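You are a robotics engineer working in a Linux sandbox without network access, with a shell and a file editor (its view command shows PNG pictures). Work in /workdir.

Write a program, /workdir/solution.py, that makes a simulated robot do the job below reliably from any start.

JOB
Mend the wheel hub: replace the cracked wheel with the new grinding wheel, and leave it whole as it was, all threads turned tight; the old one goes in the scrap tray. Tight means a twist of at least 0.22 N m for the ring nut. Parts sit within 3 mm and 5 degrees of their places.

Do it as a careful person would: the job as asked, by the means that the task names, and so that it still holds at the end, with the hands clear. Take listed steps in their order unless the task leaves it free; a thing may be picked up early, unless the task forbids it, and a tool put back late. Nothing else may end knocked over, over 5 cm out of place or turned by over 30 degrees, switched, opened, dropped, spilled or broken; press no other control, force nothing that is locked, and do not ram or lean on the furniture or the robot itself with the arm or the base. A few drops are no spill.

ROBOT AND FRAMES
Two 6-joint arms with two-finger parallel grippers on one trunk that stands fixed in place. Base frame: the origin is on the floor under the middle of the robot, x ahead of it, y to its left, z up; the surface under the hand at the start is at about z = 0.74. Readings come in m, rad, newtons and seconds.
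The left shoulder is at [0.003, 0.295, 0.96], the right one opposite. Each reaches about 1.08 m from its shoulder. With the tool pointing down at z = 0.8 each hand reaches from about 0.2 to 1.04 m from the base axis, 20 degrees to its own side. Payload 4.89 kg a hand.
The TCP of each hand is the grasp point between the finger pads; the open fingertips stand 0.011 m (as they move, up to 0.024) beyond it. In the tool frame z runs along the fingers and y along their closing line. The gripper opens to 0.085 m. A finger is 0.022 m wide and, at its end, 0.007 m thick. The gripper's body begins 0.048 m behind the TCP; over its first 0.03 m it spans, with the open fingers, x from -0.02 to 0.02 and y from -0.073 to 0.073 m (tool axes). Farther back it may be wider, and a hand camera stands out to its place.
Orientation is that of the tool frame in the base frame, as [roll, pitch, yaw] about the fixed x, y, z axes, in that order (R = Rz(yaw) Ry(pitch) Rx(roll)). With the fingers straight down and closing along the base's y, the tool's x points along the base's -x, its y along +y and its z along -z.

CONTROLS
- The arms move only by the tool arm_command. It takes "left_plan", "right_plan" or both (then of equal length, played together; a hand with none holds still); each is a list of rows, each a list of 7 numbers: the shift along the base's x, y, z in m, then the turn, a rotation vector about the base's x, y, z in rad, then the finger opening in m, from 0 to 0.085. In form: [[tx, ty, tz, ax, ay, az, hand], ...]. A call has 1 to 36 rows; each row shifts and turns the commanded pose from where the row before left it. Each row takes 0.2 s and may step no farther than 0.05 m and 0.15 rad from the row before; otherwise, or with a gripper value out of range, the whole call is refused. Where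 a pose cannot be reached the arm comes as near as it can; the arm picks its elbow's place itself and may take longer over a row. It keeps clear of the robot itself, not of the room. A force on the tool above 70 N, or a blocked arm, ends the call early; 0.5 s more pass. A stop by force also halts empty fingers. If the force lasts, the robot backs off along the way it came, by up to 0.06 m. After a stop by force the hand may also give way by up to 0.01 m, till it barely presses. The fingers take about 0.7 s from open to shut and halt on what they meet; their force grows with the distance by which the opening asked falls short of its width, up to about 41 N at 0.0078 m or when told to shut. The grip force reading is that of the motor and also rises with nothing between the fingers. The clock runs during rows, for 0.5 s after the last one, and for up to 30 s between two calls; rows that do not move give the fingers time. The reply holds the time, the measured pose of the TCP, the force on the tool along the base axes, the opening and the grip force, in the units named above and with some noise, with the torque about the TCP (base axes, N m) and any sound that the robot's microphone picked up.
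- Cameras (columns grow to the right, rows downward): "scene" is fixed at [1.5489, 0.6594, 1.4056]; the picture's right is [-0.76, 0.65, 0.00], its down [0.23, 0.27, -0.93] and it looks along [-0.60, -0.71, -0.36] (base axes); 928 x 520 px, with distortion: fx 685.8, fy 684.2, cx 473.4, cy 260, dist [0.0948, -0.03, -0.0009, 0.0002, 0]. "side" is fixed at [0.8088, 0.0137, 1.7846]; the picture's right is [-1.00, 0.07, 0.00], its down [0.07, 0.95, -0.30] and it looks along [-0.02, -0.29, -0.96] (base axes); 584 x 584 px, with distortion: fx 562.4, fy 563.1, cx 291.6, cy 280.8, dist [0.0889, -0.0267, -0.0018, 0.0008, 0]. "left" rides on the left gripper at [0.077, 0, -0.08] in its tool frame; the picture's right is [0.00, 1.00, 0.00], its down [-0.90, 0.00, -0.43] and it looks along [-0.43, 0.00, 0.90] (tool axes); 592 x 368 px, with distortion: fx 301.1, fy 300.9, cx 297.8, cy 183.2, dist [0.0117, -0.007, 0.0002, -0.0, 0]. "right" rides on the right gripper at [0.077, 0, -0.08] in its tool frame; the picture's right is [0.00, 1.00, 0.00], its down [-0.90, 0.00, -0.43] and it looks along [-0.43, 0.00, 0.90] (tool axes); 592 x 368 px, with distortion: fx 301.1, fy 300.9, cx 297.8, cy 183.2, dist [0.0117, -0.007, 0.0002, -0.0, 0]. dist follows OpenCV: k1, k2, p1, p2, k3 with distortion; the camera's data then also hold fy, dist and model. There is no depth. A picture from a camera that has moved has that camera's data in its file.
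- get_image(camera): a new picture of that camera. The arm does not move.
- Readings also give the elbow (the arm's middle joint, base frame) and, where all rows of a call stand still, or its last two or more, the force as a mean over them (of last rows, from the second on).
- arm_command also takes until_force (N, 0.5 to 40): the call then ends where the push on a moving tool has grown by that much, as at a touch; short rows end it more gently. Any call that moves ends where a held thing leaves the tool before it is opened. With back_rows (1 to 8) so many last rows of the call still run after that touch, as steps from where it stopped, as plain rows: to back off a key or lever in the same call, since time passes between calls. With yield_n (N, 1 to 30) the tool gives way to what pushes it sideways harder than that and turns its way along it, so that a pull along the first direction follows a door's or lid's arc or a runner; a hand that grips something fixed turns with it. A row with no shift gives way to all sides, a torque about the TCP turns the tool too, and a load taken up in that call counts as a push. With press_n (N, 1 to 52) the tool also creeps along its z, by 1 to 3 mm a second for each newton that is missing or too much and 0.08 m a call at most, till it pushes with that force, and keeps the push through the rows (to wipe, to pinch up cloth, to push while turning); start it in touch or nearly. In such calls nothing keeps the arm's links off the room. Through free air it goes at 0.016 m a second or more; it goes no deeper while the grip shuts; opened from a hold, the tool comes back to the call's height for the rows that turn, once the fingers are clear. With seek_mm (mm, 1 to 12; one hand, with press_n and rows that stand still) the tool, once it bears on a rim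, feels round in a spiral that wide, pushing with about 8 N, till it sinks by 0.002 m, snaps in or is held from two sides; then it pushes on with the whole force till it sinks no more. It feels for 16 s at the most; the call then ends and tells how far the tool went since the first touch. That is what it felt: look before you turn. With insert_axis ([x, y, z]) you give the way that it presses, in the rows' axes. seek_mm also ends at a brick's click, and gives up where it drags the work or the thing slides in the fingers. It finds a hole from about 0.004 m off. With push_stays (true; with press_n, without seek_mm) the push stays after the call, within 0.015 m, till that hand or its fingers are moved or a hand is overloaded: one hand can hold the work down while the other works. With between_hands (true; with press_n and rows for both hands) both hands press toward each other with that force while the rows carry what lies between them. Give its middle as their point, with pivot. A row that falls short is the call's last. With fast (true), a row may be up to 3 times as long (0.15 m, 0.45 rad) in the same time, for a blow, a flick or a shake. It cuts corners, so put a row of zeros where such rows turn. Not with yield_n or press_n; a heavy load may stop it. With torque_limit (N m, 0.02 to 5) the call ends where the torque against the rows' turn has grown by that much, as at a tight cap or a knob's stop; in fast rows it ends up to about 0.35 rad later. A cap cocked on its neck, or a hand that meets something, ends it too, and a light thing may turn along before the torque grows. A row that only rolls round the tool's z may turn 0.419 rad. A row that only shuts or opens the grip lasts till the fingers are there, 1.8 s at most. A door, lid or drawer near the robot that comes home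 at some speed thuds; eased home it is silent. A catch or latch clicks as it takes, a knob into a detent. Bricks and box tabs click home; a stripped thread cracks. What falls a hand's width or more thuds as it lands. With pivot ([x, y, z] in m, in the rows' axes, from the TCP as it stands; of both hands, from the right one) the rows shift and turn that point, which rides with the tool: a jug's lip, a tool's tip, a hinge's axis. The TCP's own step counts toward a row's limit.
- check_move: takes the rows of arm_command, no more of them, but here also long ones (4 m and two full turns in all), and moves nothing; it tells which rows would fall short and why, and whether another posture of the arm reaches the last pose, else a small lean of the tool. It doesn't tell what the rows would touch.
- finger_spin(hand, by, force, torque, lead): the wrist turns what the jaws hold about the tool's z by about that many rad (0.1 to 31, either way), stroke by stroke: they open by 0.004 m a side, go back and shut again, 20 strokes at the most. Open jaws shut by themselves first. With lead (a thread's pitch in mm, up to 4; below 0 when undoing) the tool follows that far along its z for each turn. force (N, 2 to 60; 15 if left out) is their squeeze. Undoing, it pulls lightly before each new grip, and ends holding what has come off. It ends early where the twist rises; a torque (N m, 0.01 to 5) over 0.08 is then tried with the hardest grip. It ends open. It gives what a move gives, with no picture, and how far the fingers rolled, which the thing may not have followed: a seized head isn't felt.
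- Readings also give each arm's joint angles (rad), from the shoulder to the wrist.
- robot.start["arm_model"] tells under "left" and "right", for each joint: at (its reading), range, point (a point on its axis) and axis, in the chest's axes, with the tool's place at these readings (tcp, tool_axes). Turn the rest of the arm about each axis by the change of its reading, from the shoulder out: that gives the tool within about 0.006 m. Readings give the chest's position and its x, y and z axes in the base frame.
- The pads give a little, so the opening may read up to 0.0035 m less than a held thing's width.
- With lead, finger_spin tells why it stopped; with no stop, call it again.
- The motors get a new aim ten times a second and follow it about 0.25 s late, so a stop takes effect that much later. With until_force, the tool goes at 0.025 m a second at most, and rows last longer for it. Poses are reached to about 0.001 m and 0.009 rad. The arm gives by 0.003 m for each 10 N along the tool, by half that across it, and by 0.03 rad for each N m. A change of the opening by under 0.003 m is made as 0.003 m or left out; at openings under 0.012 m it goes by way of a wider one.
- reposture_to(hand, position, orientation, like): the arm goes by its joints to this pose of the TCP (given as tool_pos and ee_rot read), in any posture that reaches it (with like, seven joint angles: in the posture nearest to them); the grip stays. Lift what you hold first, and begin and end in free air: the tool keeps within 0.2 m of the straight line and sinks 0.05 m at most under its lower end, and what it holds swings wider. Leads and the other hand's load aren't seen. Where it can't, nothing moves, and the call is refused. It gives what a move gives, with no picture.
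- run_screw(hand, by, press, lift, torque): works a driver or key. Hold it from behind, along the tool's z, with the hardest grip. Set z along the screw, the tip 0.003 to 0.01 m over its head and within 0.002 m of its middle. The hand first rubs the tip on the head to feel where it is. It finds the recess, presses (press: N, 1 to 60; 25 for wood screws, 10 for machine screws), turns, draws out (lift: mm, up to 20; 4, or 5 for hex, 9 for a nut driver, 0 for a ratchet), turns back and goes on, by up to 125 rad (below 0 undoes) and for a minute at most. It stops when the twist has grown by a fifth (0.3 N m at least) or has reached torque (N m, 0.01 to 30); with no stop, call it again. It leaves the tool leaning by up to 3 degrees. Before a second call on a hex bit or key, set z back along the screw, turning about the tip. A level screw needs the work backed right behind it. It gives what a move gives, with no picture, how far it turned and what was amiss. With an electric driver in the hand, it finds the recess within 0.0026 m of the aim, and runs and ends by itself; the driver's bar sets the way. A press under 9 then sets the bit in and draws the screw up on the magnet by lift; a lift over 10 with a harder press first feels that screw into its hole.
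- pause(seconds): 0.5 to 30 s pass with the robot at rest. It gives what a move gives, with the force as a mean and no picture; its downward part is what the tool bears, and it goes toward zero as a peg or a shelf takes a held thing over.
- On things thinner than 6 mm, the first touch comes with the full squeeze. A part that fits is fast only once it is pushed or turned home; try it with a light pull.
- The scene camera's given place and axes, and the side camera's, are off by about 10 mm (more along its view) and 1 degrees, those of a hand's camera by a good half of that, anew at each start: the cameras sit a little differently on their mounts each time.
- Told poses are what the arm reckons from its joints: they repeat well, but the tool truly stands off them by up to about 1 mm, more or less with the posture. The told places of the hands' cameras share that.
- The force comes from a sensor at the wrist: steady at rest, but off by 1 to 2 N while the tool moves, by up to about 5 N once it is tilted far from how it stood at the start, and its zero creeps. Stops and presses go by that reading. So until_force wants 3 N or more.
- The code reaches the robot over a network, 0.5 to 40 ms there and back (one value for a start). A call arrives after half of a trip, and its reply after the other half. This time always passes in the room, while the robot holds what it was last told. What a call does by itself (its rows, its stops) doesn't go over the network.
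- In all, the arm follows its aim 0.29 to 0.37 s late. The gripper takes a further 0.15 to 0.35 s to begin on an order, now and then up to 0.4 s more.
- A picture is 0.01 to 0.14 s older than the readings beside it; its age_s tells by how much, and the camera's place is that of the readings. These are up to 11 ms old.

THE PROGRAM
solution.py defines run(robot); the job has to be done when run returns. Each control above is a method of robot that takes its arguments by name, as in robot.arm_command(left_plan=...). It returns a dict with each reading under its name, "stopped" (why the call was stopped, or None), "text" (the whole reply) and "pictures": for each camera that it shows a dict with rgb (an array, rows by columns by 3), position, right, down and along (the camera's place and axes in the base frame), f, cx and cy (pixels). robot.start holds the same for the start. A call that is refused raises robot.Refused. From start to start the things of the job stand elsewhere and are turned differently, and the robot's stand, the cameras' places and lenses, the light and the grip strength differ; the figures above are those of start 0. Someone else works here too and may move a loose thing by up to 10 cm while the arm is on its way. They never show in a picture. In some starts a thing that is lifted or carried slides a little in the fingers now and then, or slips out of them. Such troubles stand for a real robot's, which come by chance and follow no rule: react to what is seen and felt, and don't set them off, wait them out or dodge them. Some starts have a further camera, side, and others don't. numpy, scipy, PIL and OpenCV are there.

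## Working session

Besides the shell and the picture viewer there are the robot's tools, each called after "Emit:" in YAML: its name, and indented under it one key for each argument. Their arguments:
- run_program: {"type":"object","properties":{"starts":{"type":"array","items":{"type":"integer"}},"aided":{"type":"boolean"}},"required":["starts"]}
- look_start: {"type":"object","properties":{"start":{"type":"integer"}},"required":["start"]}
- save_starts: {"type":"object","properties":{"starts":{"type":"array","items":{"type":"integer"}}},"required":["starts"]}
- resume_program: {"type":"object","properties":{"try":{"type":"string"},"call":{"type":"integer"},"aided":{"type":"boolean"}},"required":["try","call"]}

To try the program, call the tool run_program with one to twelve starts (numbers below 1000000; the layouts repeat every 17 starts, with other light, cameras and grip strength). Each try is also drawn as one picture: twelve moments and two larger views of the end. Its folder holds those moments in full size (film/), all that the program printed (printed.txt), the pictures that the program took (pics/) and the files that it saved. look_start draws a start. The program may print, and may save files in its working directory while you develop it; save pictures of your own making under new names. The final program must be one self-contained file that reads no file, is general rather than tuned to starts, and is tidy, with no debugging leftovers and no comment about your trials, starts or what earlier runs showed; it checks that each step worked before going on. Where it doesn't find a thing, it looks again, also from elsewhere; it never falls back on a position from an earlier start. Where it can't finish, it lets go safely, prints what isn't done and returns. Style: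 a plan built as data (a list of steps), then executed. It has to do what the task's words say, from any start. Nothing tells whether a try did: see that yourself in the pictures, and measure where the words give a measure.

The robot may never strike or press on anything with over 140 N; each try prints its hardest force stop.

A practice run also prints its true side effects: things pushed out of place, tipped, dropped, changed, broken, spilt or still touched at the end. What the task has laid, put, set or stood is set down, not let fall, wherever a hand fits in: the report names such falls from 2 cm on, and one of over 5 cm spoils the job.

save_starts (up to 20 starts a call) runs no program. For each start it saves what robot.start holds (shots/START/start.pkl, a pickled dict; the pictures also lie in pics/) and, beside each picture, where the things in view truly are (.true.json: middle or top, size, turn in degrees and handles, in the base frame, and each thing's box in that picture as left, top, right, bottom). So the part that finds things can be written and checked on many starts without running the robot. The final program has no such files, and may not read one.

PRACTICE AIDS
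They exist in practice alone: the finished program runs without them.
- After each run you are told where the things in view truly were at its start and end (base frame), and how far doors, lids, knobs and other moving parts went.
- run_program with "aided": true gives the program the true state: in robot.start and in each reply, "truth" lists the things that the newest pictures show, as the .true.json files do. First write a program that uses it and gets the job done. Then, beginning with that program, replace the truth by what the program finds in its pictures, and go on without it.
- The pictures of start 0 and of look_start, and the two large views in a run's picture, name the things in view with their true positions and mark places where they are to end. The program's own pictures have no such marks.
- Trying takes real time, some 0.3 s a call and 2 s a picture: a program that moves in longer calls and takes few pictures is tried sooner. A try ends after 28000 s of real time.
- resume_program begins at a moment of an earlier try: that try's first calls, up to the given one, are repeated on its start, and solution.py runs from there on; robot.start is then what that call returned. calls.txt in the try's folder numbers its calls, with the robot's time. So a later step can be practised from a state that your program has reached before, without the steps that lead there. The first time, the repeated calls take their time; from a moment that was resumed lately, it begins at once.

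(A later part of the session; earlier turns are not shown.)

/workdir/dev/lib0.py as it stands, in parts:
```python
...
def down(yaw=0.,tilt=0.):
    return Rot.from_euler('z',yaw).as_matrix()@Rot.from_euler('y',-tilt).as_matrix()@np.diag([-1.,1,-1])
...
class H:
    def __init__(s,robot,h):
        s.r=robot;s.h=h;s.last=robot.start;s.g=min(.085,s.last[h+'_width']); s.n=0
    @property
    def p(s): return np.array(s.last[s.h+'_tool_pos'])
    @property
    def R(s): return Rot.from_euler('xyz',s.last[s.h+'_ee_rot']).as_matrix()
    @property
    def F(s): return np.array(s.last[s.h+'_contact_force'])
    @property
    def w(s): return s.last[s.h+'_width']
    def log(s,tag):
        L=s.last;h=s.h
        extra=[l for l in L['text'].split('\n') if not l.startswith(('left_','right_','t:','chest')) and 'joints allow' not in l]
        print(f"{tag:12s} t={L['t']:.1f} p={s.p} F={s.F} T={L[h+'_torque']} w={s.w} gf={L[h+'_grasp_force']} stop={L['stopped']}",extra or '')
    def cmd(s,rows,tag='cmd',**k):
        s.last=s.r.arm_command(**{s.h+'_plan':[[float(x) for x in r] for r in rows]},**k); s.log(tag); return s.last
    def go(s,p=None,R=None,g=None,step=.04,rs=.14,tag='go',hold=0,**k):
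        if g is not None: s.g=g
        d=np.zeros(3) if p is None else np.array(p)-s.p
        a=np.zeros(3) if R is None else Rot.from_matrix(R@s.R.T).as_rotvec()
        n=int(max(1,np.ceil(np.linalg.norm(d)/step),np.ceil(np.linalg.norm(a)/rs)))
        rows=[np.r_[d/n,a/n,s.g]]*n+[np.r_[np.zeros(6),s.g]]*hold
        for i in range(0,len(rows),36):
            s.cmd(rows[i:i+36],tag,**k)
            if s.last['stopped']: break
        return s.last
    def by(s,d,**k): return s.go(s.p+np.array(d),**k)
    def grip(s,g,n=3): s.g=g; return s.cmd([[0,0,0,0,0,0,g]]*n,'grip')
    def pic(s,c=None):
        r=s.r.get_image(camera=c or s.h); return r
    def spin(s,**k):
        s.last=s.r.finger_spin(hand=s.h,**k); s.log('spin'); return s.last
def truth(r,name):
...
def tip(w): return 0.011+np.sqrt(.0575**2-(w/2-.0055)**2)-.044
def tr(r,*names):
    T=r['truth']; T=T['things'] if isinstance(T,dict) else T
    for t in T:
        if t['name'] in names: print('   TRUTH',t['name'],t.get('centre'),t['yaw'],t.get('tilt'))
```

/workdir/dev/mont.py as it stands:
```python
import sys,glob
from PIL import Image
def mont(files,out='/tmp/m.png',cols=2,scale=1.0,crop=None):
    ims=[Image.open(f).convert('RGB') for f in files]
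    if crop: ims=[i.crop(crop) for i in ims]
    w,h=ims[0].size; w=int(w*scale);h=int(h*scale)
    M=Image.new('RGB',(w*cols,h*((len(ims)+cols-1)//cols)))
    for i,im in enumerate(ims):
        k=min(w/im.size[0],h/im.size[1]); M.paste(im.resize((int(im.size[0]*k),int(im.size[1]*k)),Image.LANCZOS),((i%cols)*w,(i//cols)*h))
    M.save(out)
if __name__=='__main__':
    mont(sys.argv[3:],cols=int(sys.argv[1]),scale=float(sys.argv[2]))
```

```bash
cd /workdir/dev; tail -5 ../runs/004_start13/calls.txt; 
python3 - <<'E'
s=open('lib0.py').read()
s=s.replace("s.n=0","s.n=0; s.cp=s.p; s.cR=s.R")
s=s.replace("""stop={L['stopped']}",extra or '')""","""",[e[:110] for e in extra] or '')""")
s=s.replace("""**k); s.log(tag); return s.last""","""**k); s.log(tag)
        for r in rows: s.cp=s.cp+np.array(r[:3]); s.cR=Rot.from_rotvec(r[3:6]).as_matrix()@s.cR
        if s.last['stopped'] or set(k)&{'press_n','yield_n'}: s.sync()
        return s.last
    def sync(s): s.cp=s.p; s.cR=s.R
    def roll(s,ang,dz=0,tag='roll',rs=.4,hold=0,**k):
        n=int(np.ceil(abs(ang)/rs)); z=s.cR[:,2]
        return s.cmd([np.r_[0,0,dz/n,z*ang/n,s.g]]*n+[np.r_[np.zeros(6),s.g]]*hold,tag,**k)""")
s=s.replace("np.array(p)-s.p","np.array(p)-s.cp").replace("R@s.R.T","R@s.cR.T").replace("s.go(s.p+np","s.go(s.cp+np").replace("s.log('spin');","s.log('spin'); s.sync();")
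open('lib0.py','w').write(s)
E
cat > e3.py <<'E'
def run(robot):
    a=H(robot,'right'); a.g=.062
    hub=np.array([.85,-.29,0])
    z=.852+.006+tip(.042)
    a.go(hub+[0,0,z],down(),hold=2); print(a.last['right_ee_rot'])
    for i in range(9):
        a.g=.056; a.roll(1.57); a.grip(0,1)
        a.roll(-3.14,dz=.001,hold=2); z+=.001
        a.by([0,0,.002],hold=3,tag='pull'); f=a.F[2]
        tr(a.pic(),'ring nut')
        if f>-3: break
        a.by([0,0,-.002]); a.grip(.056,1); a.roll(1.57)
    a.by([0,0,.03]); tr(a.pic(),'ring nut'); a.pic('scene')
E
cat lib0.py e3.py > ../solution.py
```

```text
37 143.2 s get_image
38 167.7 s finger_spin
39 167.7 s get_image
40 193.0 s finger_spin
41 193.0 s get_image
```

Emit:
resume_program:
  try: "runs/004_start13"
  call: 40
  aided: true

```text
start 13: the program ran to its end; ended at 237 s after 33 calls; force stops 1, the hardest at 70 N; side effects: hub nut is still touched; picture: runs/005_start13/film.png
truly, at the start (base frame, m): grinding wheel middle [1.09, -0.28, 0.807], turned -180.0 degrees; outer flange middle [0.85, -0.29, 0.834], turned -180.0 degrees; thrust washer middle [0.85, -0.29, 0.847], turned -180.0 degrees; ring nut middle [0.85, -0.29, 0.857], turned -180.0 degrees; nose cap middle [0.85, -0.29, 0.873], turned -180.0 degrees; cracked wheel middle [0.85, -0.29, 0.817], turned -180.0 degrees; hub tray top [0.6, -0.29, 0.744], turned -180.0 degrees; scrap tray middle [0.6, -0.29, 0.752], turned -180.0 degrees
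truly, at the end (base frame, m): grinding wheel middle [1.09, -0.28, 0.807], turned -180.0 degrees; outer flange middle [0.85, -0.29, 0.834], turned -180.0 degrees; thrust washer middle [0.85, -0.29, 0.847], turned -180.0 degrees; ring nut middle [0.85, -0.29, 0.867], turned -179.0 degrees; nose cap middle [0.44, -0.239, 0.748], turned -180.0 degrees; cracked wheel middle [0.85, -0.29, 0.817], turned -180.0 degrees; hub tray top [0.6, -0.29, 0.744], turned -180.0 degrees; leaflet middle [0.945, -0.488, 0.873], turned 178.0 degrees; scrap tray middle [0.6, -0.29, 0.752], turned -180.0 degrees
559 gf=0.1  
roll         t=205.6 p=[ 0.8499 -0.2896  0.8809] F=[ 0.1 -0.4 -0.7] T=[0.06, 0.02, 0.0] w=0.0559 gf=0.0  
roll         t=207.0 p=[ 0.8503 -0.2898  0.8819] F=[ 0.6 -0.9 -0.5] T=[0.13, 0.09, 0.01] w=0.0559 gf=0.1  
grip         t=209.1 p=[ 0.8508 -0.2899  0.881 ] F=[ 4.2  1.3 -0.7] T=[0.02, 0.13, 0.04] w=0.042 gf=41.0  
roll         t=211.7 p=[ 0.8507 -0.2921  0.8818] F=[ 2.9 -5.1 -0.4] T=[0.02, 0.1, -0.01] w=0.042 gf=40.9  
pull         t=213.1 p=[ 0.8507 -0.2921  0.8818] F=[ 1.9 -4.9 -3.9] T=[-0.01, 0.01, -0.02] w=0.042 gf=41.0  
   TRUTH ring nut [0.85, -0.29, 0.865] -180.0 0
go           t=213.9 p=[ 0.8507 -0.2921  0.8818] F=[ 1.1 -5.2 -0.3] T=[0.02, 0.05, -0.02] w=0.042 gf=41.1  
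grip         t=215.6 p=[ 0.8507 -0.2922  0.8818] F=[ 0.5 -0.3 -0.3] T=[0.05, 0.08, 0.02] w=0.0559 gf=0.0  
roll         t=217.0 p=[ 0.8504 -0.2897  0.8821] F=[ 0.3 -0.7 -0.6] T=[0.12, 0.03, 0.02] w=0.0559 gf=0.0  
roll         t=218.4 p=[ 0.8503 -0.2896  0.8819] F=[ 0.3 -0.2 -0.3] T=[0.04, 0.04, 0.0] w=0.0559 gf=0.0  
grip         t=220.4 p=[ 0.8507 -0.2896  0.8821] F=[ 3.7  1.2 -0.6] T=[0.15, -0.07, 0.01] w=0.042 gf=41.3  
roll         t=223.0 p=[ 0.8506 -0.2927  0.883 ] F=[ 2.6 -4.6 -0.2] T=[0.01, 0.06, -0.05] w=0.042 gf=41.8  
pull         t=224.4 p=[ 0.8506 -0.2926  0.8831] F=[ 3.2 -6.4 -3.7] T=[0.0, -0.03, -0.03] w=0.042 gf=41.3  
   TRUTH ring nut [0.85, -0.29, 0.866] 1.0 0
go           t=225.3 p=[ 0.8506 -0.2926  0.883 ] F=[ 0.6 -4.7  0.1] T=[-0.03, 0.01, -0.03] w=0.042 gf=41.3  
grip         t=226.9 p=[ 0.8506 -0.2927  0.8831] F=[ 0.  -0.4  0. ] T=[0.04, 0.0, 0.0] w=0.0559 gf=0.1  
roll         t=228.4 p=[ 0.8498 -0.2899  0.883 ] F=[ 0.3 -0.6 -0.3] T=[0.09, 0.03, 0.04] w=0.0559 gf=0.1  
roll         t=229.8 p=[ 0.85   -0.2898  0.8826] F=[ 0.1 -0.5 -0.1] T=[0.06, 0.02, 0.02] w=0.0559 gf=0.1  
grip         t=231.8 p=[ 0.8506 -0.2898  0.883 ] F=[4.  1.1 0. ] T=[0.06, 0.11, 0.0] w=0.042 gf=40.9  
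roll         t=234.4 p=[ 0.8509 -0.2923  0.8841] F=[ 1.7 -4.8 -0.4] T=[-0.03, 0.06, -0.02] w=0.042 gf=41.4  
pull         t=235.8 p=[ 0.8509 -0.2922  0.8841] F=[ 1.1 -5.  -2.1] T=[0.0, 0.06, -0.01] w=0.042 gf=41.2  
   TRUTH ring nut [0.85, -0.29, 0.867] -179.0 0
go           t=236.9 p=[ 0.851  -0.2917  0.8906] F=[ 5.9 -0.3 -5. ] T=[0.05, -0.19, -0.04] w=0.042 gf=41.8  ['stops so far: 1, the hardest at 70 N', 'stopped in row 1 (right hand): the force on the tool passed its limit at 70 N (the readings are from after the']
   TRUTH ring nut [0.85, -0.29, 0.867] -179.0 0
```

```bash
cd /workdir; grep -v '^grip' $(ls -d runs/* | tail -1)/printed.txt | head -30 | cut -c1-130
```

```text
go           t=194.2 p=[ 0.85   -0.2899  0.8803] F=[ 0.3 -0.6 -0.4] T=[0.08, 0.03, 0.02] w=0.0632 gf=0.0  
[-3.14, 0.0, 3.138]
roll         t=195.6 p=[ 0.8504 -0.2897  0.8803] F=[ 0.4 -0.3 -0.4] T=[0.05, 0.05, 0.02] w=0.0564 gf=0.0  
roll         t=200.3 p=[ 0.8507 -0.2924  0.8814] F=[ 1.5 -5.1 -0.8] T=[0.05, 0.09, -0.03] w=0.042 gf=41.2  
pull         t=201.7 p=[ 0.8507 -0.2924  0.8814] F=[ 1.7 -4.7 -4.4] T=[-0.03, 0.04, -0.04] w=0.042 gf=41.1  
   TRUTH ring nut [0.85, -0.29, 0.864] 0.0 0
go           t=202.5 p=[ 0.8507 -0.2924  0.8814] F=[ 1.2 -5.1 -1. ] T=[0.02, 0.11, -0.04] w=0.042 gf=40.7  
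roll         t=205.6 p=[ 0.8499 -0.2896  0.8809] F=[ 0.1 -0.4 -0.7] T=[0.06, 0.02, 0.0] w=0.0559 gf=0.0  
roll         t=207.0 p=[ 0.8503 -0.2898  0.8819] F=[ 0.6 -0.9 -0.5] T=[0.13, 0.09, 0.01] w=0.0559 gf=0.1  
roll         t=211.7 p=[ 0.8507 -0.2921  0.8818] F=[ 2.9 -5.1 -0.4] T=[0.02, 0.1, -0.01] w=0.042 gf=40.9  
pull         t=213.1 p=[ 0.8507 -0.2921  0.8818] F=[ 1.9 -4.9 -3.9] T=[-0.01, 0.01, -0.02] w=0.042 gf=41.0  
   TRUTH ring nut [0.85, -0.29, 0.865] -180.0 0
go           t=213.9 p=[ 0.8507 -0.2921  0.8818] F=[ 1.1 -5.2 -0.3] T=[0.02, 0.05, -0.02] w=0.042 gf=41.1  
roll         t=217.0 p=[ 0.8504 -0.2897  0.8821] F=[ 0.3 -0.7 -0.6] T=[0.12, 0.03, 0.02] w=0.0559 gf=0.0  
roll         t=218.4 p=[ 0.8503 -0.2896  0.8819] F=[ 0.3 -0.2 -0.3] T=[0.04, 0.04, 0.0] w=0.0559 gf=0.0  
roll         t=223.0 p=[ 0.8506 -0.2927  0.883 ] F=[ 2.6 -4.6 -0.2] T=[0.01, 0.06, -0.05] w=0.042 gf=41.8  
pull         t=224.4 p=[ 0.8506 -0.2926  0.8831] F=[ 3.2 -6.4 -3.7] T=[0.0, -0.03, -0.03] w=0.042 gf=41.3  
   TRUTH ring nut [0.85, -0.29, 0.866] 1.0 0
go           t=225.3 p=[ 0.8506 -0.2926  0.883 ] F=[ 0.6 -4.7  0.1] T=[-0.03, 0.01, -0.03] w=0.042 gf=41.3  
roll         t=228.4 p=[ 0.8498 -0.2899  0.883 ] F=[ 0.3 -0.6 -0.3] T=[0.09, 0.03, 0.04] w=0.0559 gf=0.1  
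roll         t=229.8 p=[ 0.85   -0.2898  0.8826] F=[ 0.1 -0.5 -0.1] T=[0.06, 0.02, 0.02] w=0.0559 gf=0.1  
roll         t=234.4 p=[ 0.8509 -0.2923  0.8841] F=[ 1.7 -4.8 -0.4] T=[-0.03, 0.06, -0.02] w=0.042 gf=41.4  
pull         t=235.8 p=[ 0.8509 -0.2922  0.8841] F=[ 1.1 -5.  -2.1] T=[0.0, 0.06, -0.01] w=0.042 gf=41.2  
   TRUTH ring nut [0.85, -0.29, 0.867] -179.0 0
go           t=236.9 p=[ 0.851  -0.2917  0.8906] F=[ 5.9 -0.3 -5. ] T=[0.05, -0.19, -0.04] w=0.042 gf=41.8  ['stops so far: 1, the
   TRUTH ring nut [0.85, -0.29, 0.867] -179.0 0
```

```bash
cd /workdir/dev; tail -6 ../runs/005_start13/calls.txt
cat > e3.py <<'E'
def run(robot):
    a=H(robot,'right'); a.g=0
    hub=np.array([.85,-.29,0])
    z=.884
    for i in range(9):
        a.grip(.056,1); a.go(hub+[0.0003,-.0012,z],down(-1.57),rs=.14); a.grip(0,1)
        a.roll(-1.57,dz=.0005,hold=2); z+=.0005
        a.by([0,0,.008],step=.002,until_force=6,tag='pull'); st=a.last['stopped']
        tr(a.pic(),'ring nut')
        if not st: break
    a.by([0,0,.03],until_force=6); tr(a.pic(),'ring nut'); a.pic('scene')
E
cat lib0.py e3.py > ../solution.py
```

```text
68 234.4 s arm_command
69 235.8 s arm_command
70 235.8 s get_image
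71 236.9 s arm_command
72 236.9 s get_image
73 236.9 s get_image
```

Emit:
resume_program:
  try: "runs/005_start13"
  call: 68
  aided: true

```text
start 13: the program ran to its end; ended at 295 s after 57 calls; force stops 0; side effects: hub nut is still touched; picture: runs/006_start13/film.png
truly, at the start (base frame, m): grinding wheel middle [1.09, -0.28, 0.807], turned -180.0 degrees; outer flange middle [0.85, -0.29, 0.834], turned -180.0 degrees; thrust washer middle [0.85, -0.29, 0.847], turned -180.0 degrees; ring nut middle [0.85, -0.29, 0.857], turned -180.0 degrees; nose cap middle [0.85, -0.29, 0.873], turned -180.0 degrees; cracked wheel middle [0.85, -0.29, 0.817], turned -180.0 degrees; hub tray top [0.6, -0.29, 0.744], turned -180.0 degrees; scrap tray middle [0.6, -0.29, 0.752], turned -180.0 degrees
truly, at the end (base frame, m): grinding wheel middle [1.09, -0.28, 0.807], turned -180.0 degrees; outer flange middle [0.85, -0.29, 0.834], turned -180.0 degrees; thrust washer middle [0.85, -0.29, 0.847], turned -180.0 degrees; ring nut middle [0.85, -0.29, 0.867], turned -170.0 degrees; nose cap middle [0.44, -0.239, 0.748], turned -180.0 degrees; cracked wheel middle [0.85, -0.29, 0.817], turned -180.0 degrees; hub tray top [0.6, -0.29, 0.744], turned -180.0 degrees; leaflet middle [0.945, -0.488, 0.873], turned 178.0 degrees; scrap tray middle [0.6, -0.29, 0.752], turned -180.0 degrees
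f reach, approached as far as the arm can: row 1 (row 1: joint 6 at its end (1 is at the shoul']
pull         t=281.2 p=[ 0.8501 -0.2903  0.8888] F=[ 1.8 -2.5 -0.3] T=[0.04, 0.0, 0.02] w=0.0417 gf=41.1  ['stopped in row 4 (right hand): the force on the tool changed by as much as was asked; the commanded pose now l']
   TRUTH ring nut [0.85, -0.29, 0.867] -175.0 0
grip         t=282.4 p=[ 0.8496 -0.2878  0.8887] F=[ 0.2 -0.7 -0.3] T=[0.12, 0.02, 0.02] w=0.0568 gf=0.0  
go           t=283.2 p=[ 0.8496 -0.2879  0.8886] F=[ 0.6 -0.5  0. ] T=[0.08, 0.08, 0.02] w=0.0568 gf=0.1  ['right hand out of reach, approached as far as the arm can: row 1 (row 1: joint 6 at its end (1 is at the shoul']
grip         t=285.3 p=[ 0.8499 -0.29    0.8895] F=[ 0.9 -5.1 -0.3] T=[-0.02, 0.06, 0.03] w=0.0417 gf=42.2  
roll         t=286.1 p=[ 0.8499 -0.2899  0.8894] F=[-0.4 -8.5 -0.3] T=[-0.11, 0.08, 0.04] w=0.0417 gf=41.8  ['right hand out of reach, approached as far as the arm can: row 1 (row 1: joint 6 at its end (1 is at the shoul']
pull         t=287.4 p=[ 0.85   -0.2899  0.8894] F=[-0.6 -3.9 -0.4] T=[0.03, 0.16, -0.02] w=0.0417 gf=41.1  ['stopped in row 4 (right hand): the force on the tool changed by as much as was asked; the commanded pose now l']
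   TRUTH ring nut [0.85, -0.29, 0.867] -174.0 0
grip         t=288.7 p=[ 0.8498 -0.2862  0.8892] F=[ 0.2 -0.3  0.1] T=[0.04, 0.02, 0.02] w=0.0564 gf=0.1  
go           t=289.5 p=[ 0.8498 -0.2862  0.8893] F=[ 0.5 -0.4 -0.3] T=[0.05, 0.07, 0.02] w=0.0564 gf=0.1  ['right hand out of reach, approached as far as the arm can: row 1 (row 1: joint 6 at its end (1 is at the shoul']
grip         t=291.5 p=[ 0.8502 -0.2899  0.8907] F=[-0.6 -9.4  1.6] T=[0.08, 0.09, -0.05] w=0.0411 gf=41.5  
roll         t=292.4 p=[ 0.8502 -0.2899  0.8907] F=[  1.  -11.    1.4] T=[0.1, 0.06, -0.04] w=0.0411 gf=41.8  ['right hand out of reach, approached as far as the arm can: row 1 (row 1: joint 6 at its end (1 is at the shoul']
pull         t=293.7 p=[ 0.8502 -0.2899  0.8907] F=[ 0.4 -1.6 -0.7] T=[0.1, 0.03, -0.02] w=0.0411 gf=41.4  ['stopped in row 4 (right hand): the force on the tool changed by as much as was asked; the commanded pose now l']
   TRUTH ring nut [0.85, -0.29, 0.867] -172.0 0
go           t=294.7 p=[ 0.85   -0.29    0.8914] F=[-1.6 -0.9 -0.6] T=[0.13, 0.13, -0.03] w=0.0408 gf=39.4  ['stopped in row 1 (right hand): the force on the tool changed by as much as was asked; the commanded pose now l']
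   TRUTH ring nut [0.85, -0.29, 0.867] -170.0 0
```

```bash
cd /workdir; grep -v -e '^grip' -e '^go' $(ls -d runs/* | tail -1)/printed.txt | head -30 | cut -c1-130
```

```text
roll         t=241.9 p=[ 0.8499 -0.2908  0.884 ] F=[-2.4 -6.2 -0.1] T=[0.12, 0.1, 0.03] w=0.0417 gf=41.5  ['right hand out of reac
pull         t=243.2 p=[ 0.85   -0.2908  0.884 ] F=[-0.5 -3.  -0.3] T=[0.01, 0.19, -0.01] w=0.0417 gf=41.4  ['stopped in row 4 (ri
   TRUTH ring nut [0.85, -0.29, 0.867] -179.0 0
roll         t=248.2 p=[ 0.85   -0.2907  0.8851] F=[ -2.6 -11.9   2.2] T=[0.1, 0.06, 0.0] w=0.0417 gf=41.6  ['right hand out of re
pull         t=249.5 p=[ 0.85   -0.2907  0.8851] F=[ 0.1 -0.6 -0.6] T=[0.01, 0.06, 0.0] w=0.0417 gf=40.9  ['stopped in row 4 (righ
   TRUTH ring nut [0.85, -0.29, 0.867] -178.0 0
roll         t=254.6 p=[ 0.8497 -0.2905  0.8857] F=[-0.8 -4.3  0. ] T=[0.14, 0.07, 0.0] w=0.0417 gf=41.3  ['right hand out of reac
pull         t=256.0 p=[ 0.8498 -0.2905  0.8858] F=[-0.7 -3.8 -0.1] T=[0.09, 0.09, -0.01] w=0.0417 gf=41.3  ['stopped in row 4 (ri
   TRUTH ring nut [0.85, -0.29, 0.867] -177.0 0
roll         t=261.3 p=[ 0.8498 -0.2903  0.8863] F=[-1.5 -4.1  1.9] T=[0.03, 0.02, -0.01] w=0.0417 gf=41.4  ['right hand out of re
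pull         t=262.6 p=[ 0.8498 -0.2904  0.8863] F=[ 2.  -3.4 -0.3] T=[0.08, 0.02, -0.03] w=0.0417 gf=41.3  ['stopped in row 4 (ri
   TRUTH ring nut [0.85, -0.29, 0.867] -177.0 0
roll         t=267.5 p=[ 0.8499 -0.2902  0.8874] F=[-1.1 -9.5  2.3] T=[-0.04, 0.03, -0.04] w=0.0417 gf=41.2  ['right hand out of r
pull         t=268.8 p=[ 0.8499 -0.2902  0.8874] F=[-1.2 -3.8 -0.1] T=[0.04, -0.06, 0.0] w=0.0417 gf=41.5  ['stopped in row 4 (rig
   TRUTH ring nut [0.85, -0.29, 0.867] -176.0 0
roll         t=273.7 p=[ 0.8499 -0.2901  0.8883] F=[ -1.6 -11.5   2.3] T=[-0.11, 0.05, 0.03] w=0.0417 gf=41.0  ['right hand out of
pull         t=275.0 p=[ 0.8499 -0.2901  0.8883] F=[ 0.4 -1.2 -0.4] T=[0.06, 0.04, -0.02] w=0.0417 gf=41.3  ['stopped in row 4 (ri
   TRUTH ring nut [0.85, -0.29, 0.867] -175.0 0
roll         t=279.9 p=[ 0.85   -0.2902  0.8887] F=[ 0.6 -5.6 -0.6] T=[0.05, -0.02, 0.02] w=0.0417 gf=40.9  ['right hand out of re
pull         t=281.2 p=[ 0.8501 -0.2903  0.8888] F=[ 1.8 -2.5 -0.3] T=[0.04, 0.0, 0.02] w=0.0417 gf=41.1  ['stopped in row 4 (righ
   TRUTH ring nut [0.85, -0.29, 0.867] -175.0 0
roll         t=286.1 p=[ 0.8499 -0.2899  0.8894] F=[-0.4 -8.5 -0.3] T=[-0.11, 0.08, 0.04] w=0.0417 gf=41.8  ['right hand out of re
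pull         t=287.4 p=[ 0.85   -0.2899  0.8894] F=[-0.6 -3.9 -0.4] T=[0.03, 0.16, -0.02] w=0.0417 gf=41.1  ['stopped in row 4 (ri
   TRUTH ring nut [0.85, -0.29, 0.867] -174.0 0
roll         t=292.4 p=[ 0.8502 -0.2899  0.8907] F=[  1.  -11.    1.4] T=[0.1, 0.06, -0.04] w=0.0411 gf=41.8  ['right hand out of 
pull         t=293.7 p=[ 0.8502 -0.2899  0.8907] F=[ 0.4 -1.6 -0.7] T=[0.1, 0.03, -0.02] w=0.0411 gf=41.4  ['stopped in row 4 (rig
   TRUTH ring nut [0.85, -0.29, 0.867] -172.0 0
   TRUTH ring nut [0.85, -0.29, 0.867] -170.0 0
```

```bash
cd /workdir/dev; python3 - <<'E'
s=open('lib0.py').read()
s=s.replace("    def sync(s)","""    @property
    def q(s): return np.array(s.last[s.h+'_joint angles'])
    @property
    def rollpos(s): return s.q[6]*(1 if s.h=='right' else -1)
    def rollto(s,t,**k): return s.roll(t-s.rollpos,**k) if abs(t-s.rollpos)>.01 else None
    def level(s,p=None,**k):
        y=s.cR[:,1]; return s.go(p,down(np.arctan2(-y[0],y[1])),**k)
    def sync(s)""")
open('lib0.py','w').write(s)
E
cat > e3.py <<'E'
def run(robot):
    a=H(robot,'right'); a.g=0
    hub=np.array([.85,-.29,0])
    z=.884
    for i in range(9):
        a.grip(.056,1); a.rollto(.8); a.level(hub+[0.0003,-.0008,z]); a.grip(0,1)
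        a.roll(-1.57,dz=.0005,hold=2); z+=.0005
        a.by([0,0,.008],step=.002,until_force=6,tag='pull'); st=a.last['stopped']
        tr(a.pic(),'ring nut')
        if not st: break
    a.by([0,0,.03],until_force=6); tr(a.pic(),'ring nut'); a.rollto(0); a.pic(); a.pic('scene')
E
cat lib0.py e3.py > ../solution.py
```

```text
(no output)
```

Emit:
resume_program:
  try: "runs/005_start13"
  call: 68
  aided: true

```text
start 13: the program ran to its end; ended at 282 s after 40 calls; force stops 0; side effects: hub nut is still touched; picture: runs/007_start13/film.png
truly, at the start (base frame, m): grinding wheel middle [1.09, -0.28, 0.807], turned -180.0 degrees; outer flange middle [0.85, -0.29, 0.834], turned -180.0 degrees; thrust washer middle [0.85, -0.29, 0.847], turned -180.0 degrees; ring nut middle [0.85, -0.29, 0.857], turned -180.0 degrees; nose cap middle [0.85, -0.29, 0.873], turned -180.0 degrees; cracked wheel middle [0.85, -0.29, 0.817], turned -180.0 degrees; hub tray top [0.6, -0.29, 0.744], turned -180.0 degrees; scrap tray middle [0.6, -0.29, 0.752], turned -180.0 degrees
truly, at the end (base frame, m): grinding wheel middle [1.09, -0.28, 0.807], turned -180.0 degrees; outer flange middle [0.85, -0.29, 0.834], turned -180.0 degrees; thrust washer middle [0.85, -0.29, 0.847], turned -180.0 degrees; ring nut middle [0.851, -0.287, 0.907], turned -134.0 degrees; nose cap middle [0.44, -0.239, 0.748], turned -180.0 degrees; cracked wheel middle [0.85, -0.29, 0.817], turned -180.0 degrees; hub tray top [0.6, -0.29, 0.744], turned -180.0 degrees; leaflet middle [0.945, -0.488, 0.873], turned 178.0 degrees; scrap tray middle [0.6, -0.29, 0.752], turned -180.0 degrees
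=[0.11, 0.0, 0.02] w=0.0559 gf=0.0  
roll         t=255.4 p=[ 0.8508 -0.2904  0.885 ] F=[ 0.6 -0.4 -0.3] T=[0.07, 0.07, 0.01] w=0.0559 gf=0.1  
go           t=256.3 p=[ 0.8503 -0.2896  0.8853] F=[ 0.4 -0.5  0.5] T=[0.09, 0.05, 0.02] w=0.0559 gf=0.0  
grip         t=258.3 p=[ 0.8498 -0.2901  0.8854] F=[-1.6 -1.2  0.8] T=[-0.13, 0.18, 0.04] w=0.0405 gf=42.2  
roll         t=260.1 p=[ 0.8497 -0.2917  0.8857] F=[-4.3 -5.7  0.6] T=[-0.16, -0.07, -0.03] w=0.0405 gf=41.8  
pull         t=261.5 p=[ 0.8498 -0.2917  0.8857] F=[-1.7 -4.1  0. ] T=[0.01, 0.04, 0.0] w=0.0405 gf=41.8  ['stopped in row 4 (right hand): the force on the tool changed by as much as was asked; the commanded pose now l']
   TRUTH ring nut [0.85, -0.29, 0.869] 89.0 0
grip         t=263.1 p=[ 0.8498 -0.2918  0.8858] F=[ 0.6 -0.2 -0.1] T=[0.05, 0.1, 0.02] w=0.0559 gf=0.1  
roll         t=264.6 p=[ 0.8503 -0.2898  0.8864] F=[ 0.5 -0.4  0. ] T=[0.07, 0.05, 0.02] w=0.0559 gf=0.1  
go           t=265.4 p=[ 0.8508 -0.2889  0.8859] F=[ 0.2 -0.3  0.1] T=[0.05, 0.05, 0.01] w=0.0559 gf=0.0  
grip         t=267.4 p=[ 0.8501 -0.2902  0.8861] F=[-0.7 -3.5 -0.4] T=[0.08, 0.13, 0.0] w=0.0405 gf=41.2  
roll         t=269.2 p=[ 0.8501 -0.2916  0.8867] F=[-2.8 -6.8  0. ] T=[-0.15, -0.07, 0.0] w=0.0405 gf=41.0  
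pull         t=270.6 p=[ 0.8501 -0.2916  0.8867] F=[-1.2 -3.3 -0.4] T=[0.05, 0.06, 0.06] w=0.0405 gf=41.7  ['stopped in row 4 (right hand): the force on the tool changed by as much as was asked; the commanded pose now l']
   TRUTH ring nut [0.85, -0.29, 0.869] 179.0 0
grip         t=271.8 p=[ 0.8507 -0.2887  0.8868] F=[0.1 0.1 0. ] T=[-0.01, 0.02, 0.03] w=0.0559 gf=0.2  
roll         t=273.2 p=[ 0.8506 -0.2887  0.8869] F=[ 0.  -0.4  0. ] T=[0.04, 0.0, 0.03] w=0.0559 gf=0.1  
go           t=274.0 p=[ 0.8515 -0.2881  0.8856] F=[-0.4 -0.1  0.1] T=[0.03, -0.04, 0.03] w=0.0559 gf=0.0  
grip         t=276.1 p=[ 0.8499 -0.2897  0.8863] F=[-3.1 -4.5  0. ] T=[-0.11, 0.29, 0.04] w=0.0405 gf=41.5  
roll         t=277.9 p=[ 0.85   -0.2914  0.886 ] F=[-4.7 -8.4  0.2] T=[-0.09, 0.13, 0.0] w=0.0405 gf=41.8  
pull         t=279.5 p=[ 0.8512 -0.2879  0.8944] F=[ 0.3 -0.3 -1.6] T=[0.06, 0.04, 0.01] w=0.0405 gf=41.3  
   TRUTH ring nut [0.852, -0.285, 0.878] -91.0 0
go           t=281.3 p=[ 0.8504 -0.2881  0.9248] F=[ 0.5 -0.3 -2. ] T=[0.03, 0.08, 0.01] w=0.0405 gf=41.2  
   TRUTH ring nut [0.851, -0.286, 0.908] -91.0 0
roll         t=282.4 p=[ 0.8505 -0.2881  0.924 ] F=[ 0.3  0.  -1.3] T=[0.02, 0.03, 0.0] w=0.0405 gf=41.4
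```

```bash
cd /workdir; grep -e '^pull' -e 'TRUTH' $(ls -d runs/* | tail -1)/printed.txt | head -30 | cut -c1-130
```

```text
pull         t=243.9 p=[ 0.8486 -0.2932  0.8844] F=[ 0.3 -0.6 -1.4] T=[0.04, 0.09, 0.01] w=0.0408 gf=40.6  ['stopped in row 4 (rig
   TRUTH ring nut [0.85, -0.29, 0.868] -90.0 0
pull         t=252.6 p=[ 0.8503 -0.2913  0.8849] F=[ 0.4 -0.7 -0.1] T=[0.05, 0.06, 0.03] w=0.0408 gf=41.5  ['stopped in row 4 (rig
   TRUTH ring nut [0.85, -0.29, 0.868] 0.0 0
pull         t=261.5 p=[ 0.8498 -0.2917  0.8857] F=[-1.7 -4.1  0. ] T=[0.01, 0.04, 0.0] w=0.0405 gf=41.8  ['stopped in row 4 (righ
   TRUTH ring nut [0.85, -0.29, 0.869] 89.0 0
pull         t=270.6 p=[ 0.8501 -0.2916  0.8867] F=[-1.2 -3.3 -0.4] T=[0.05, 0.06, 0.06] w=0.0405 gf=41.7  ['stopped in row 4 (rig
   TRUTH ring nut [0.85, -0.29, 0.869] 179.0 0
pull         t=279.5 p=[ 0.8512 -0.2879  0.8944] F=[ 0.3 -0.3 -1.6] T=[0.06, 0.04, 0.01] w=0.0405 gf=41.3  
   TRUTH ring nut [0.852, -0.285, 0.878] -91.0 0
   TRUTH ring nut [0.851, -0.286, 0.908] -91.0 0
```

```bash
cd /workdir/dev; tail -2 ../runs/007_start13/calls.txt; python3 - <<'E'
s=open('lib0.py').read()
s=s.replace("""        for r in rows: s.cp=s.cp+np.array(r[:3]); s.cR=Rot.from_rotvec(r[3:6]).as_matrix()@s.cR
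        if s.last['stopped'] or set(k)&{'press_n','yield_n'}: s.sync()""","""        p0=s.cp.copy()
        for r in rows: s.cp=s.cp+np.array(r[:3]); s.cR=Rot.from_rotvec(r[3:6]).as_matrix()@s.cR
        if set(k)&{'press_n','yield_n'}: s.sync()
        elif s.last['stopped']:
            d=s.cp-p0; n=np.linalg.norm(d); s.cR=s.R
            s.cp=p0+d/n*((s.p-p0)@d/n) if n>1e-6 else p0""")
s=s.replace("""w={s.w} gf={L[h+'_grasp_force']} ",[e[:110]""","""w={s.w} gf={L[h+'_grasp_force']} ",[e[:60]""")
open('lib0.py','w').write(s)
E
cat > e4.py <<'E'
def run(robot):
    a=H(robot,'right'); a.g=0
    hub=np.array([.85,-.29,0]); off=np.array([0,-.001,0])
    def park(d,zfoot,w):
        a.level(hub+[d[0],d[1],.93]); a.go(hub+[d[0],d[1],zfoot+.008],hold=2)
        a.by([0,0,-.016],step=.002,until_force=3,tag='touch'); a.grip(w,1); a.by([0,0,.08]); a.pic(); a.go(hub+[d[0],d[1],.93]); a.go(hub+[0,0,.93]); a.pic()
    park((-.41,-.04),.74+.8863-.8625,.06)
    a.grip(.07,1); a.go(hub+off+[0,0,.8425+tip(.052)],step=.02,hold=2); a.pic(); a.grip(0,1)
    a.by([0,0,.05],until_force=6,tag='lift'); tr(a.pic(),'thrust washer','outer flange')
    park((-.41,-.13),.74+.8425+tip(.052)-.844,.07)
    a.grip(.07,1); a.go(hub+off+[0,0,.833+tip(.045)],step=.02,hold=2); a.pic(); a.grip(0,1)
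    a.by([0,0,.07],until_force=6,tag='lift'); tr(a.pic(),'thrust washer','outer flange'); a.pic('scene')
    park((-.50,-.04),.74+.833+tip(.045)-.824,.07)
    a.go(hub+[-.3,0,1.05]); tr(a.pic(),'thrust washer','outer flange','ring nut','nose cap'); a.pic('scene')
E
cat lib0.py e4.py > ../solution.py
```

```text
107 282.4 s get_image
108 282.4 s get_image
```

Emit:
resume_program:
  try: "runs/007_start13"
  call: 106
  aided: true

```text
start 13: the program ran to its end; ended at 340 s after 43 calls; force stops 0; side effects: none; picture: runs/008_start13/film.png
truly, at the start (base frame, m): grinding wheel middle [1.09, -0.28, 0.807], turned -180.0 degrees; outer flange middle [0.85, -0.29, 0.834], turned -180.0 degrees; thrust washer middle [0.85, -0.29, 0.847], turned -180.0 degrees; ring nut middle [0.85, -0.29, 0.857], turned -180.0 degrees; nose cap middle [0.85, -0.29, 0.873], turned -180.0 degrees; cracked wheel middle [0.85, -0.29, 0.817], turned -180.0 degrees; hub tray top [0.6, -0.29, 0.744], turned -180.0 degrees; scrap tray middle [0.6, -0.29, 0.752], turned -180.0 degrees
truly, at the end (base frame, m): grinding wheel middle [1.09, -0.28, 0.807], turned -180.0 degrees; outer flange middle [0.349, -0.33, 0.75], turned -180.0 degrees; thrust washer middle [0.44, -0.419, 0.743], turned -180.0 degrees; ring nut middle [0.441, -0.329, 0.747], turned -135.0 degrees; nose cap middle [0.44, -0.239, 0.748], turned -180.0 degrees; cracked wheel middle [0.85, -0.29, 0.817], turned -180.0 degrees; hub tray top [0.6, -0.29, 0.744], turned -180.0 degrees; scrap tray middle [0.6, -0.29, 0.752], turned -180.0 degrees
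H thrust washer [0.85, -0.29, 0.896] -180.0 0
go           t=305.8 p=[ 0.4402 -0.4194  0.9295] F=[ 0.7  0.3 -1.1] T=[-0.02, 0.13, 0.03] w=0.052 gf=41.5  
go           t=307.8 p=[ 0.4408 -0.4198  0.7671] F=[ 0.4 -0.2 -0.6] T=[0.04, 0.07, 0.04] w=0.052 gf=41.6  
touch        t=309.4 p=[ 0.4409 -0.4195  0.761 ] F=[ 0.6 -0.2  0.4] T=[0.0, -0.01, 0.05] w=0.052 gf=41.8  ['stopped in row 6 (right hand): the force on the tool changed']
grip         t=310.7 p=[ 0.4409 -0.4196  0.761 ] F=[ 0.3 -0.3  0.1] T=[0.03, 0.01, 0.02] w=0.07 gf=0.1  
go           t=311.7 p=[ 0.4403 -0.4197  0.8415] F=[ 0.7 -0.1 -0.7] T=[0.04, 0.07, 0.02] w=0.07 gf=0.1  
go           t=312.9 p=[ 0.4407 -0.4197  0.9299] F=[ 0.8 -0.4 -0.9] T=[0.09, 0.11, 0.01] w=0.07 gf=0.2  
go           t=315.7 p=[ 0.8511 -0.2898  0.9298] F=[ 0.4 -0.4 -0.2] T=[0.06, 0.04, 0.01] w=0.07 gf=0.0  
grip         t=316.6 p=[ 0.851  -0.2903  0.9297] F=[ 0.  -0.3  0. ] T=[0.04, -0.02, 0.01] w=0.07 gf=0.0  
go           t=318.4 p=[ 0.8509 -0.2911  0.855 ] F=[ 0.1 -0.3  0. ] T=[0.02, 0.0, 0.0] w=0.07 gf=0.0  
grip         t=320.4 p=[ 0.8509 -0.2911  0.8551] F=[0.4 0.7 0.1] T=[-0.04, 0.03, 0.01] w=0.044 gf=42.1  
lift         t=323.9 p=[ 0.8506 -0.2913  0.9243] F=[ 0.1 -0.3 -3.4] T=[0.04, 0.01, 0.0] w=0.044 gf=41.9  
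   TRUTH outer flange [0.85, -0.29, 0.903] -180.0 0
   TRUTH thrust washer [0.44, -0.419, 0.743] -180.0 0
go           t=327.1 p=[ 0.3505 -0.3297  0.9296] F=[ 1.  -0.5 -2.5] T=[0.09, 0.14, 0.03] w=0.044 gf=41.7  
go           t=328.9 p=[ 0.3501 -0.3302  0.7794] F=[ 0.5 -0.1 -2.6] T=[0.03, 0.07, 0.02] w=0.044 gf=41.7  
touch        t=330.8 p=[ 0.3499 -0.3301  0.7713] F=[ 0.4 -0.3 -2.8] T=[0.06, 0.06, 0.02] w=0.044 gf=41.5  ['stopped in row 6 (right hand): the force on the tool changed']
grip         t=332.0 p=[ 0.3499 -0.3301  0.7713] F=[ 0.1 -0.6 -0.4] T=[0.11, 0.03, 0.01] w=0.0704 gf=0.1  
go           t=333.0 p=[ 0.3501 -0.3302  0.8513] F=[ 1.  -0.5 -0.6] T=[0.09, 0.15, 0.02] w=0.0704 gf=0.2  
go           t=334.0 p=[ 0.3506 -0.3301  0.9301] F=[ 0.2 -0.5 -0.7] T=[0.09, 0.0, 0.02] w=0.0704 gf=0.1  
go           t=337.2 p=[ 0.8504 -0.2892  0.9296] F=[ 0.3 -0.5  0.1] T=[0.09, 0.02, 0.02] w=0.0704 gf=0.1  
go           t=339.7 p=[ 0.5509 -0.2904  1.0497] F=[ 0.9 -0.8 -0.3] T=[0.1, 0.1, 0.01] w=0.0704 gf=0.1  
   TRUTH outer flange [0.349, -0.33, 0.75] -180.0 0
   TRUTH thrust washer [0.44, -0.419, 0.743] -180.0 0
   TRUTH ring nut [0.441, -0.329, 0.747] -135.0 0
   TRUTH nose cap [0.44, -0.239, 0.748] -180.0 0
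```

```bash
cd /workdir; R=$(ls -d runs/* | tail -1); grep -e '^grip' -e '^touch' -e '^lift' -e 'TRUTH' $R/printed.txt | head -14 | cut -c1-130; ls $R/pics/*.png | wc -l;  python3 dev/mont.py 3 1.1 $(ls $R/pics/*.png | tail -13 | head -12)
```

```text
touch        t=289.1 p=[ 0.4406 -0.33    0.7637] F=[ 0.7 -0.3 -0.2] T=[0.06, 0.02, 0.02] w=0.0405 gf=41.5  ['stopped in row 7 (rig
grip         t=290.3 p=[ 0.4406 -0.33    0.7637] F=[ 0.5 -0.3  0. ] T=[0.06, 0.06, 0.03] w=0.06 gf=0.0  
grip         t=296.6 p=[ 0.8504 -0.29    0.93  ] F=[ 0.7 -0.5 -0.6] T=[0.07, 0.09, 0.02] w=0.07 gf=0.1  
grip         t=300.3 p=[ 0.8511 -0.2909  0.8636] F=[ 0.1 -0.1  0. ] T=[0.02, 0.03, 0.02] w=0.052 gf=42.0  
lift         t=302.9 p=[ 0.851  -0.2911  0.9129] F=[ 0.3  0.  -1. ] T=[0.01, 0.04, 0.01] w=0.052 gf=41.4  
   TRUTH outer flange [0.85, -0.29, 0.834] -180.0 0
   TRUTH thrust washer [0.85, -0.29, 0.896] -180.0 0
touch        t=309.4 p=[ 0.4409 -0.4195  0.761 ] F=[ 0.6 -0.2  0.4] T=[0.0, -0.01, 0.05] w=0.052 gf=41.8  ['stopped in row 6 (righ
grip         t=310.7 p=[ 0.4409 -0.4196  0.761 ] F=[ 0.3 -0.3  0.1] T=[0.03, 0.01, 0.02] w=0.07 gf=0.1  
grip         t=316.6 p=[ 0.851  -0.2903  0.9297] F=[ 0.  -0.3  0. ] T=[0.04, -0.02, 0.01] w=0.07 gf=0.0  
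grip         t=320.4 p=[ 0.8509 -0.2911  0.8551] F=[0.4 0.7 0.1] T=[-0.04, 0.03, 0.01] w=0.044 gf=42.1  
lift         t=323.9 p=[ 0.8506 -0.2913  0.9243] F=[ 0.1 -0.3 -3.4] T=[0.04, 0.01, 0.0] w=0.044 gf=41.9  
   TRUTH outer flange [0.85, -0.29, 0.903] -180.0 0
   TRUTH thrust washer [0.44, -0.419, 0.743] -180.0 0
13
```

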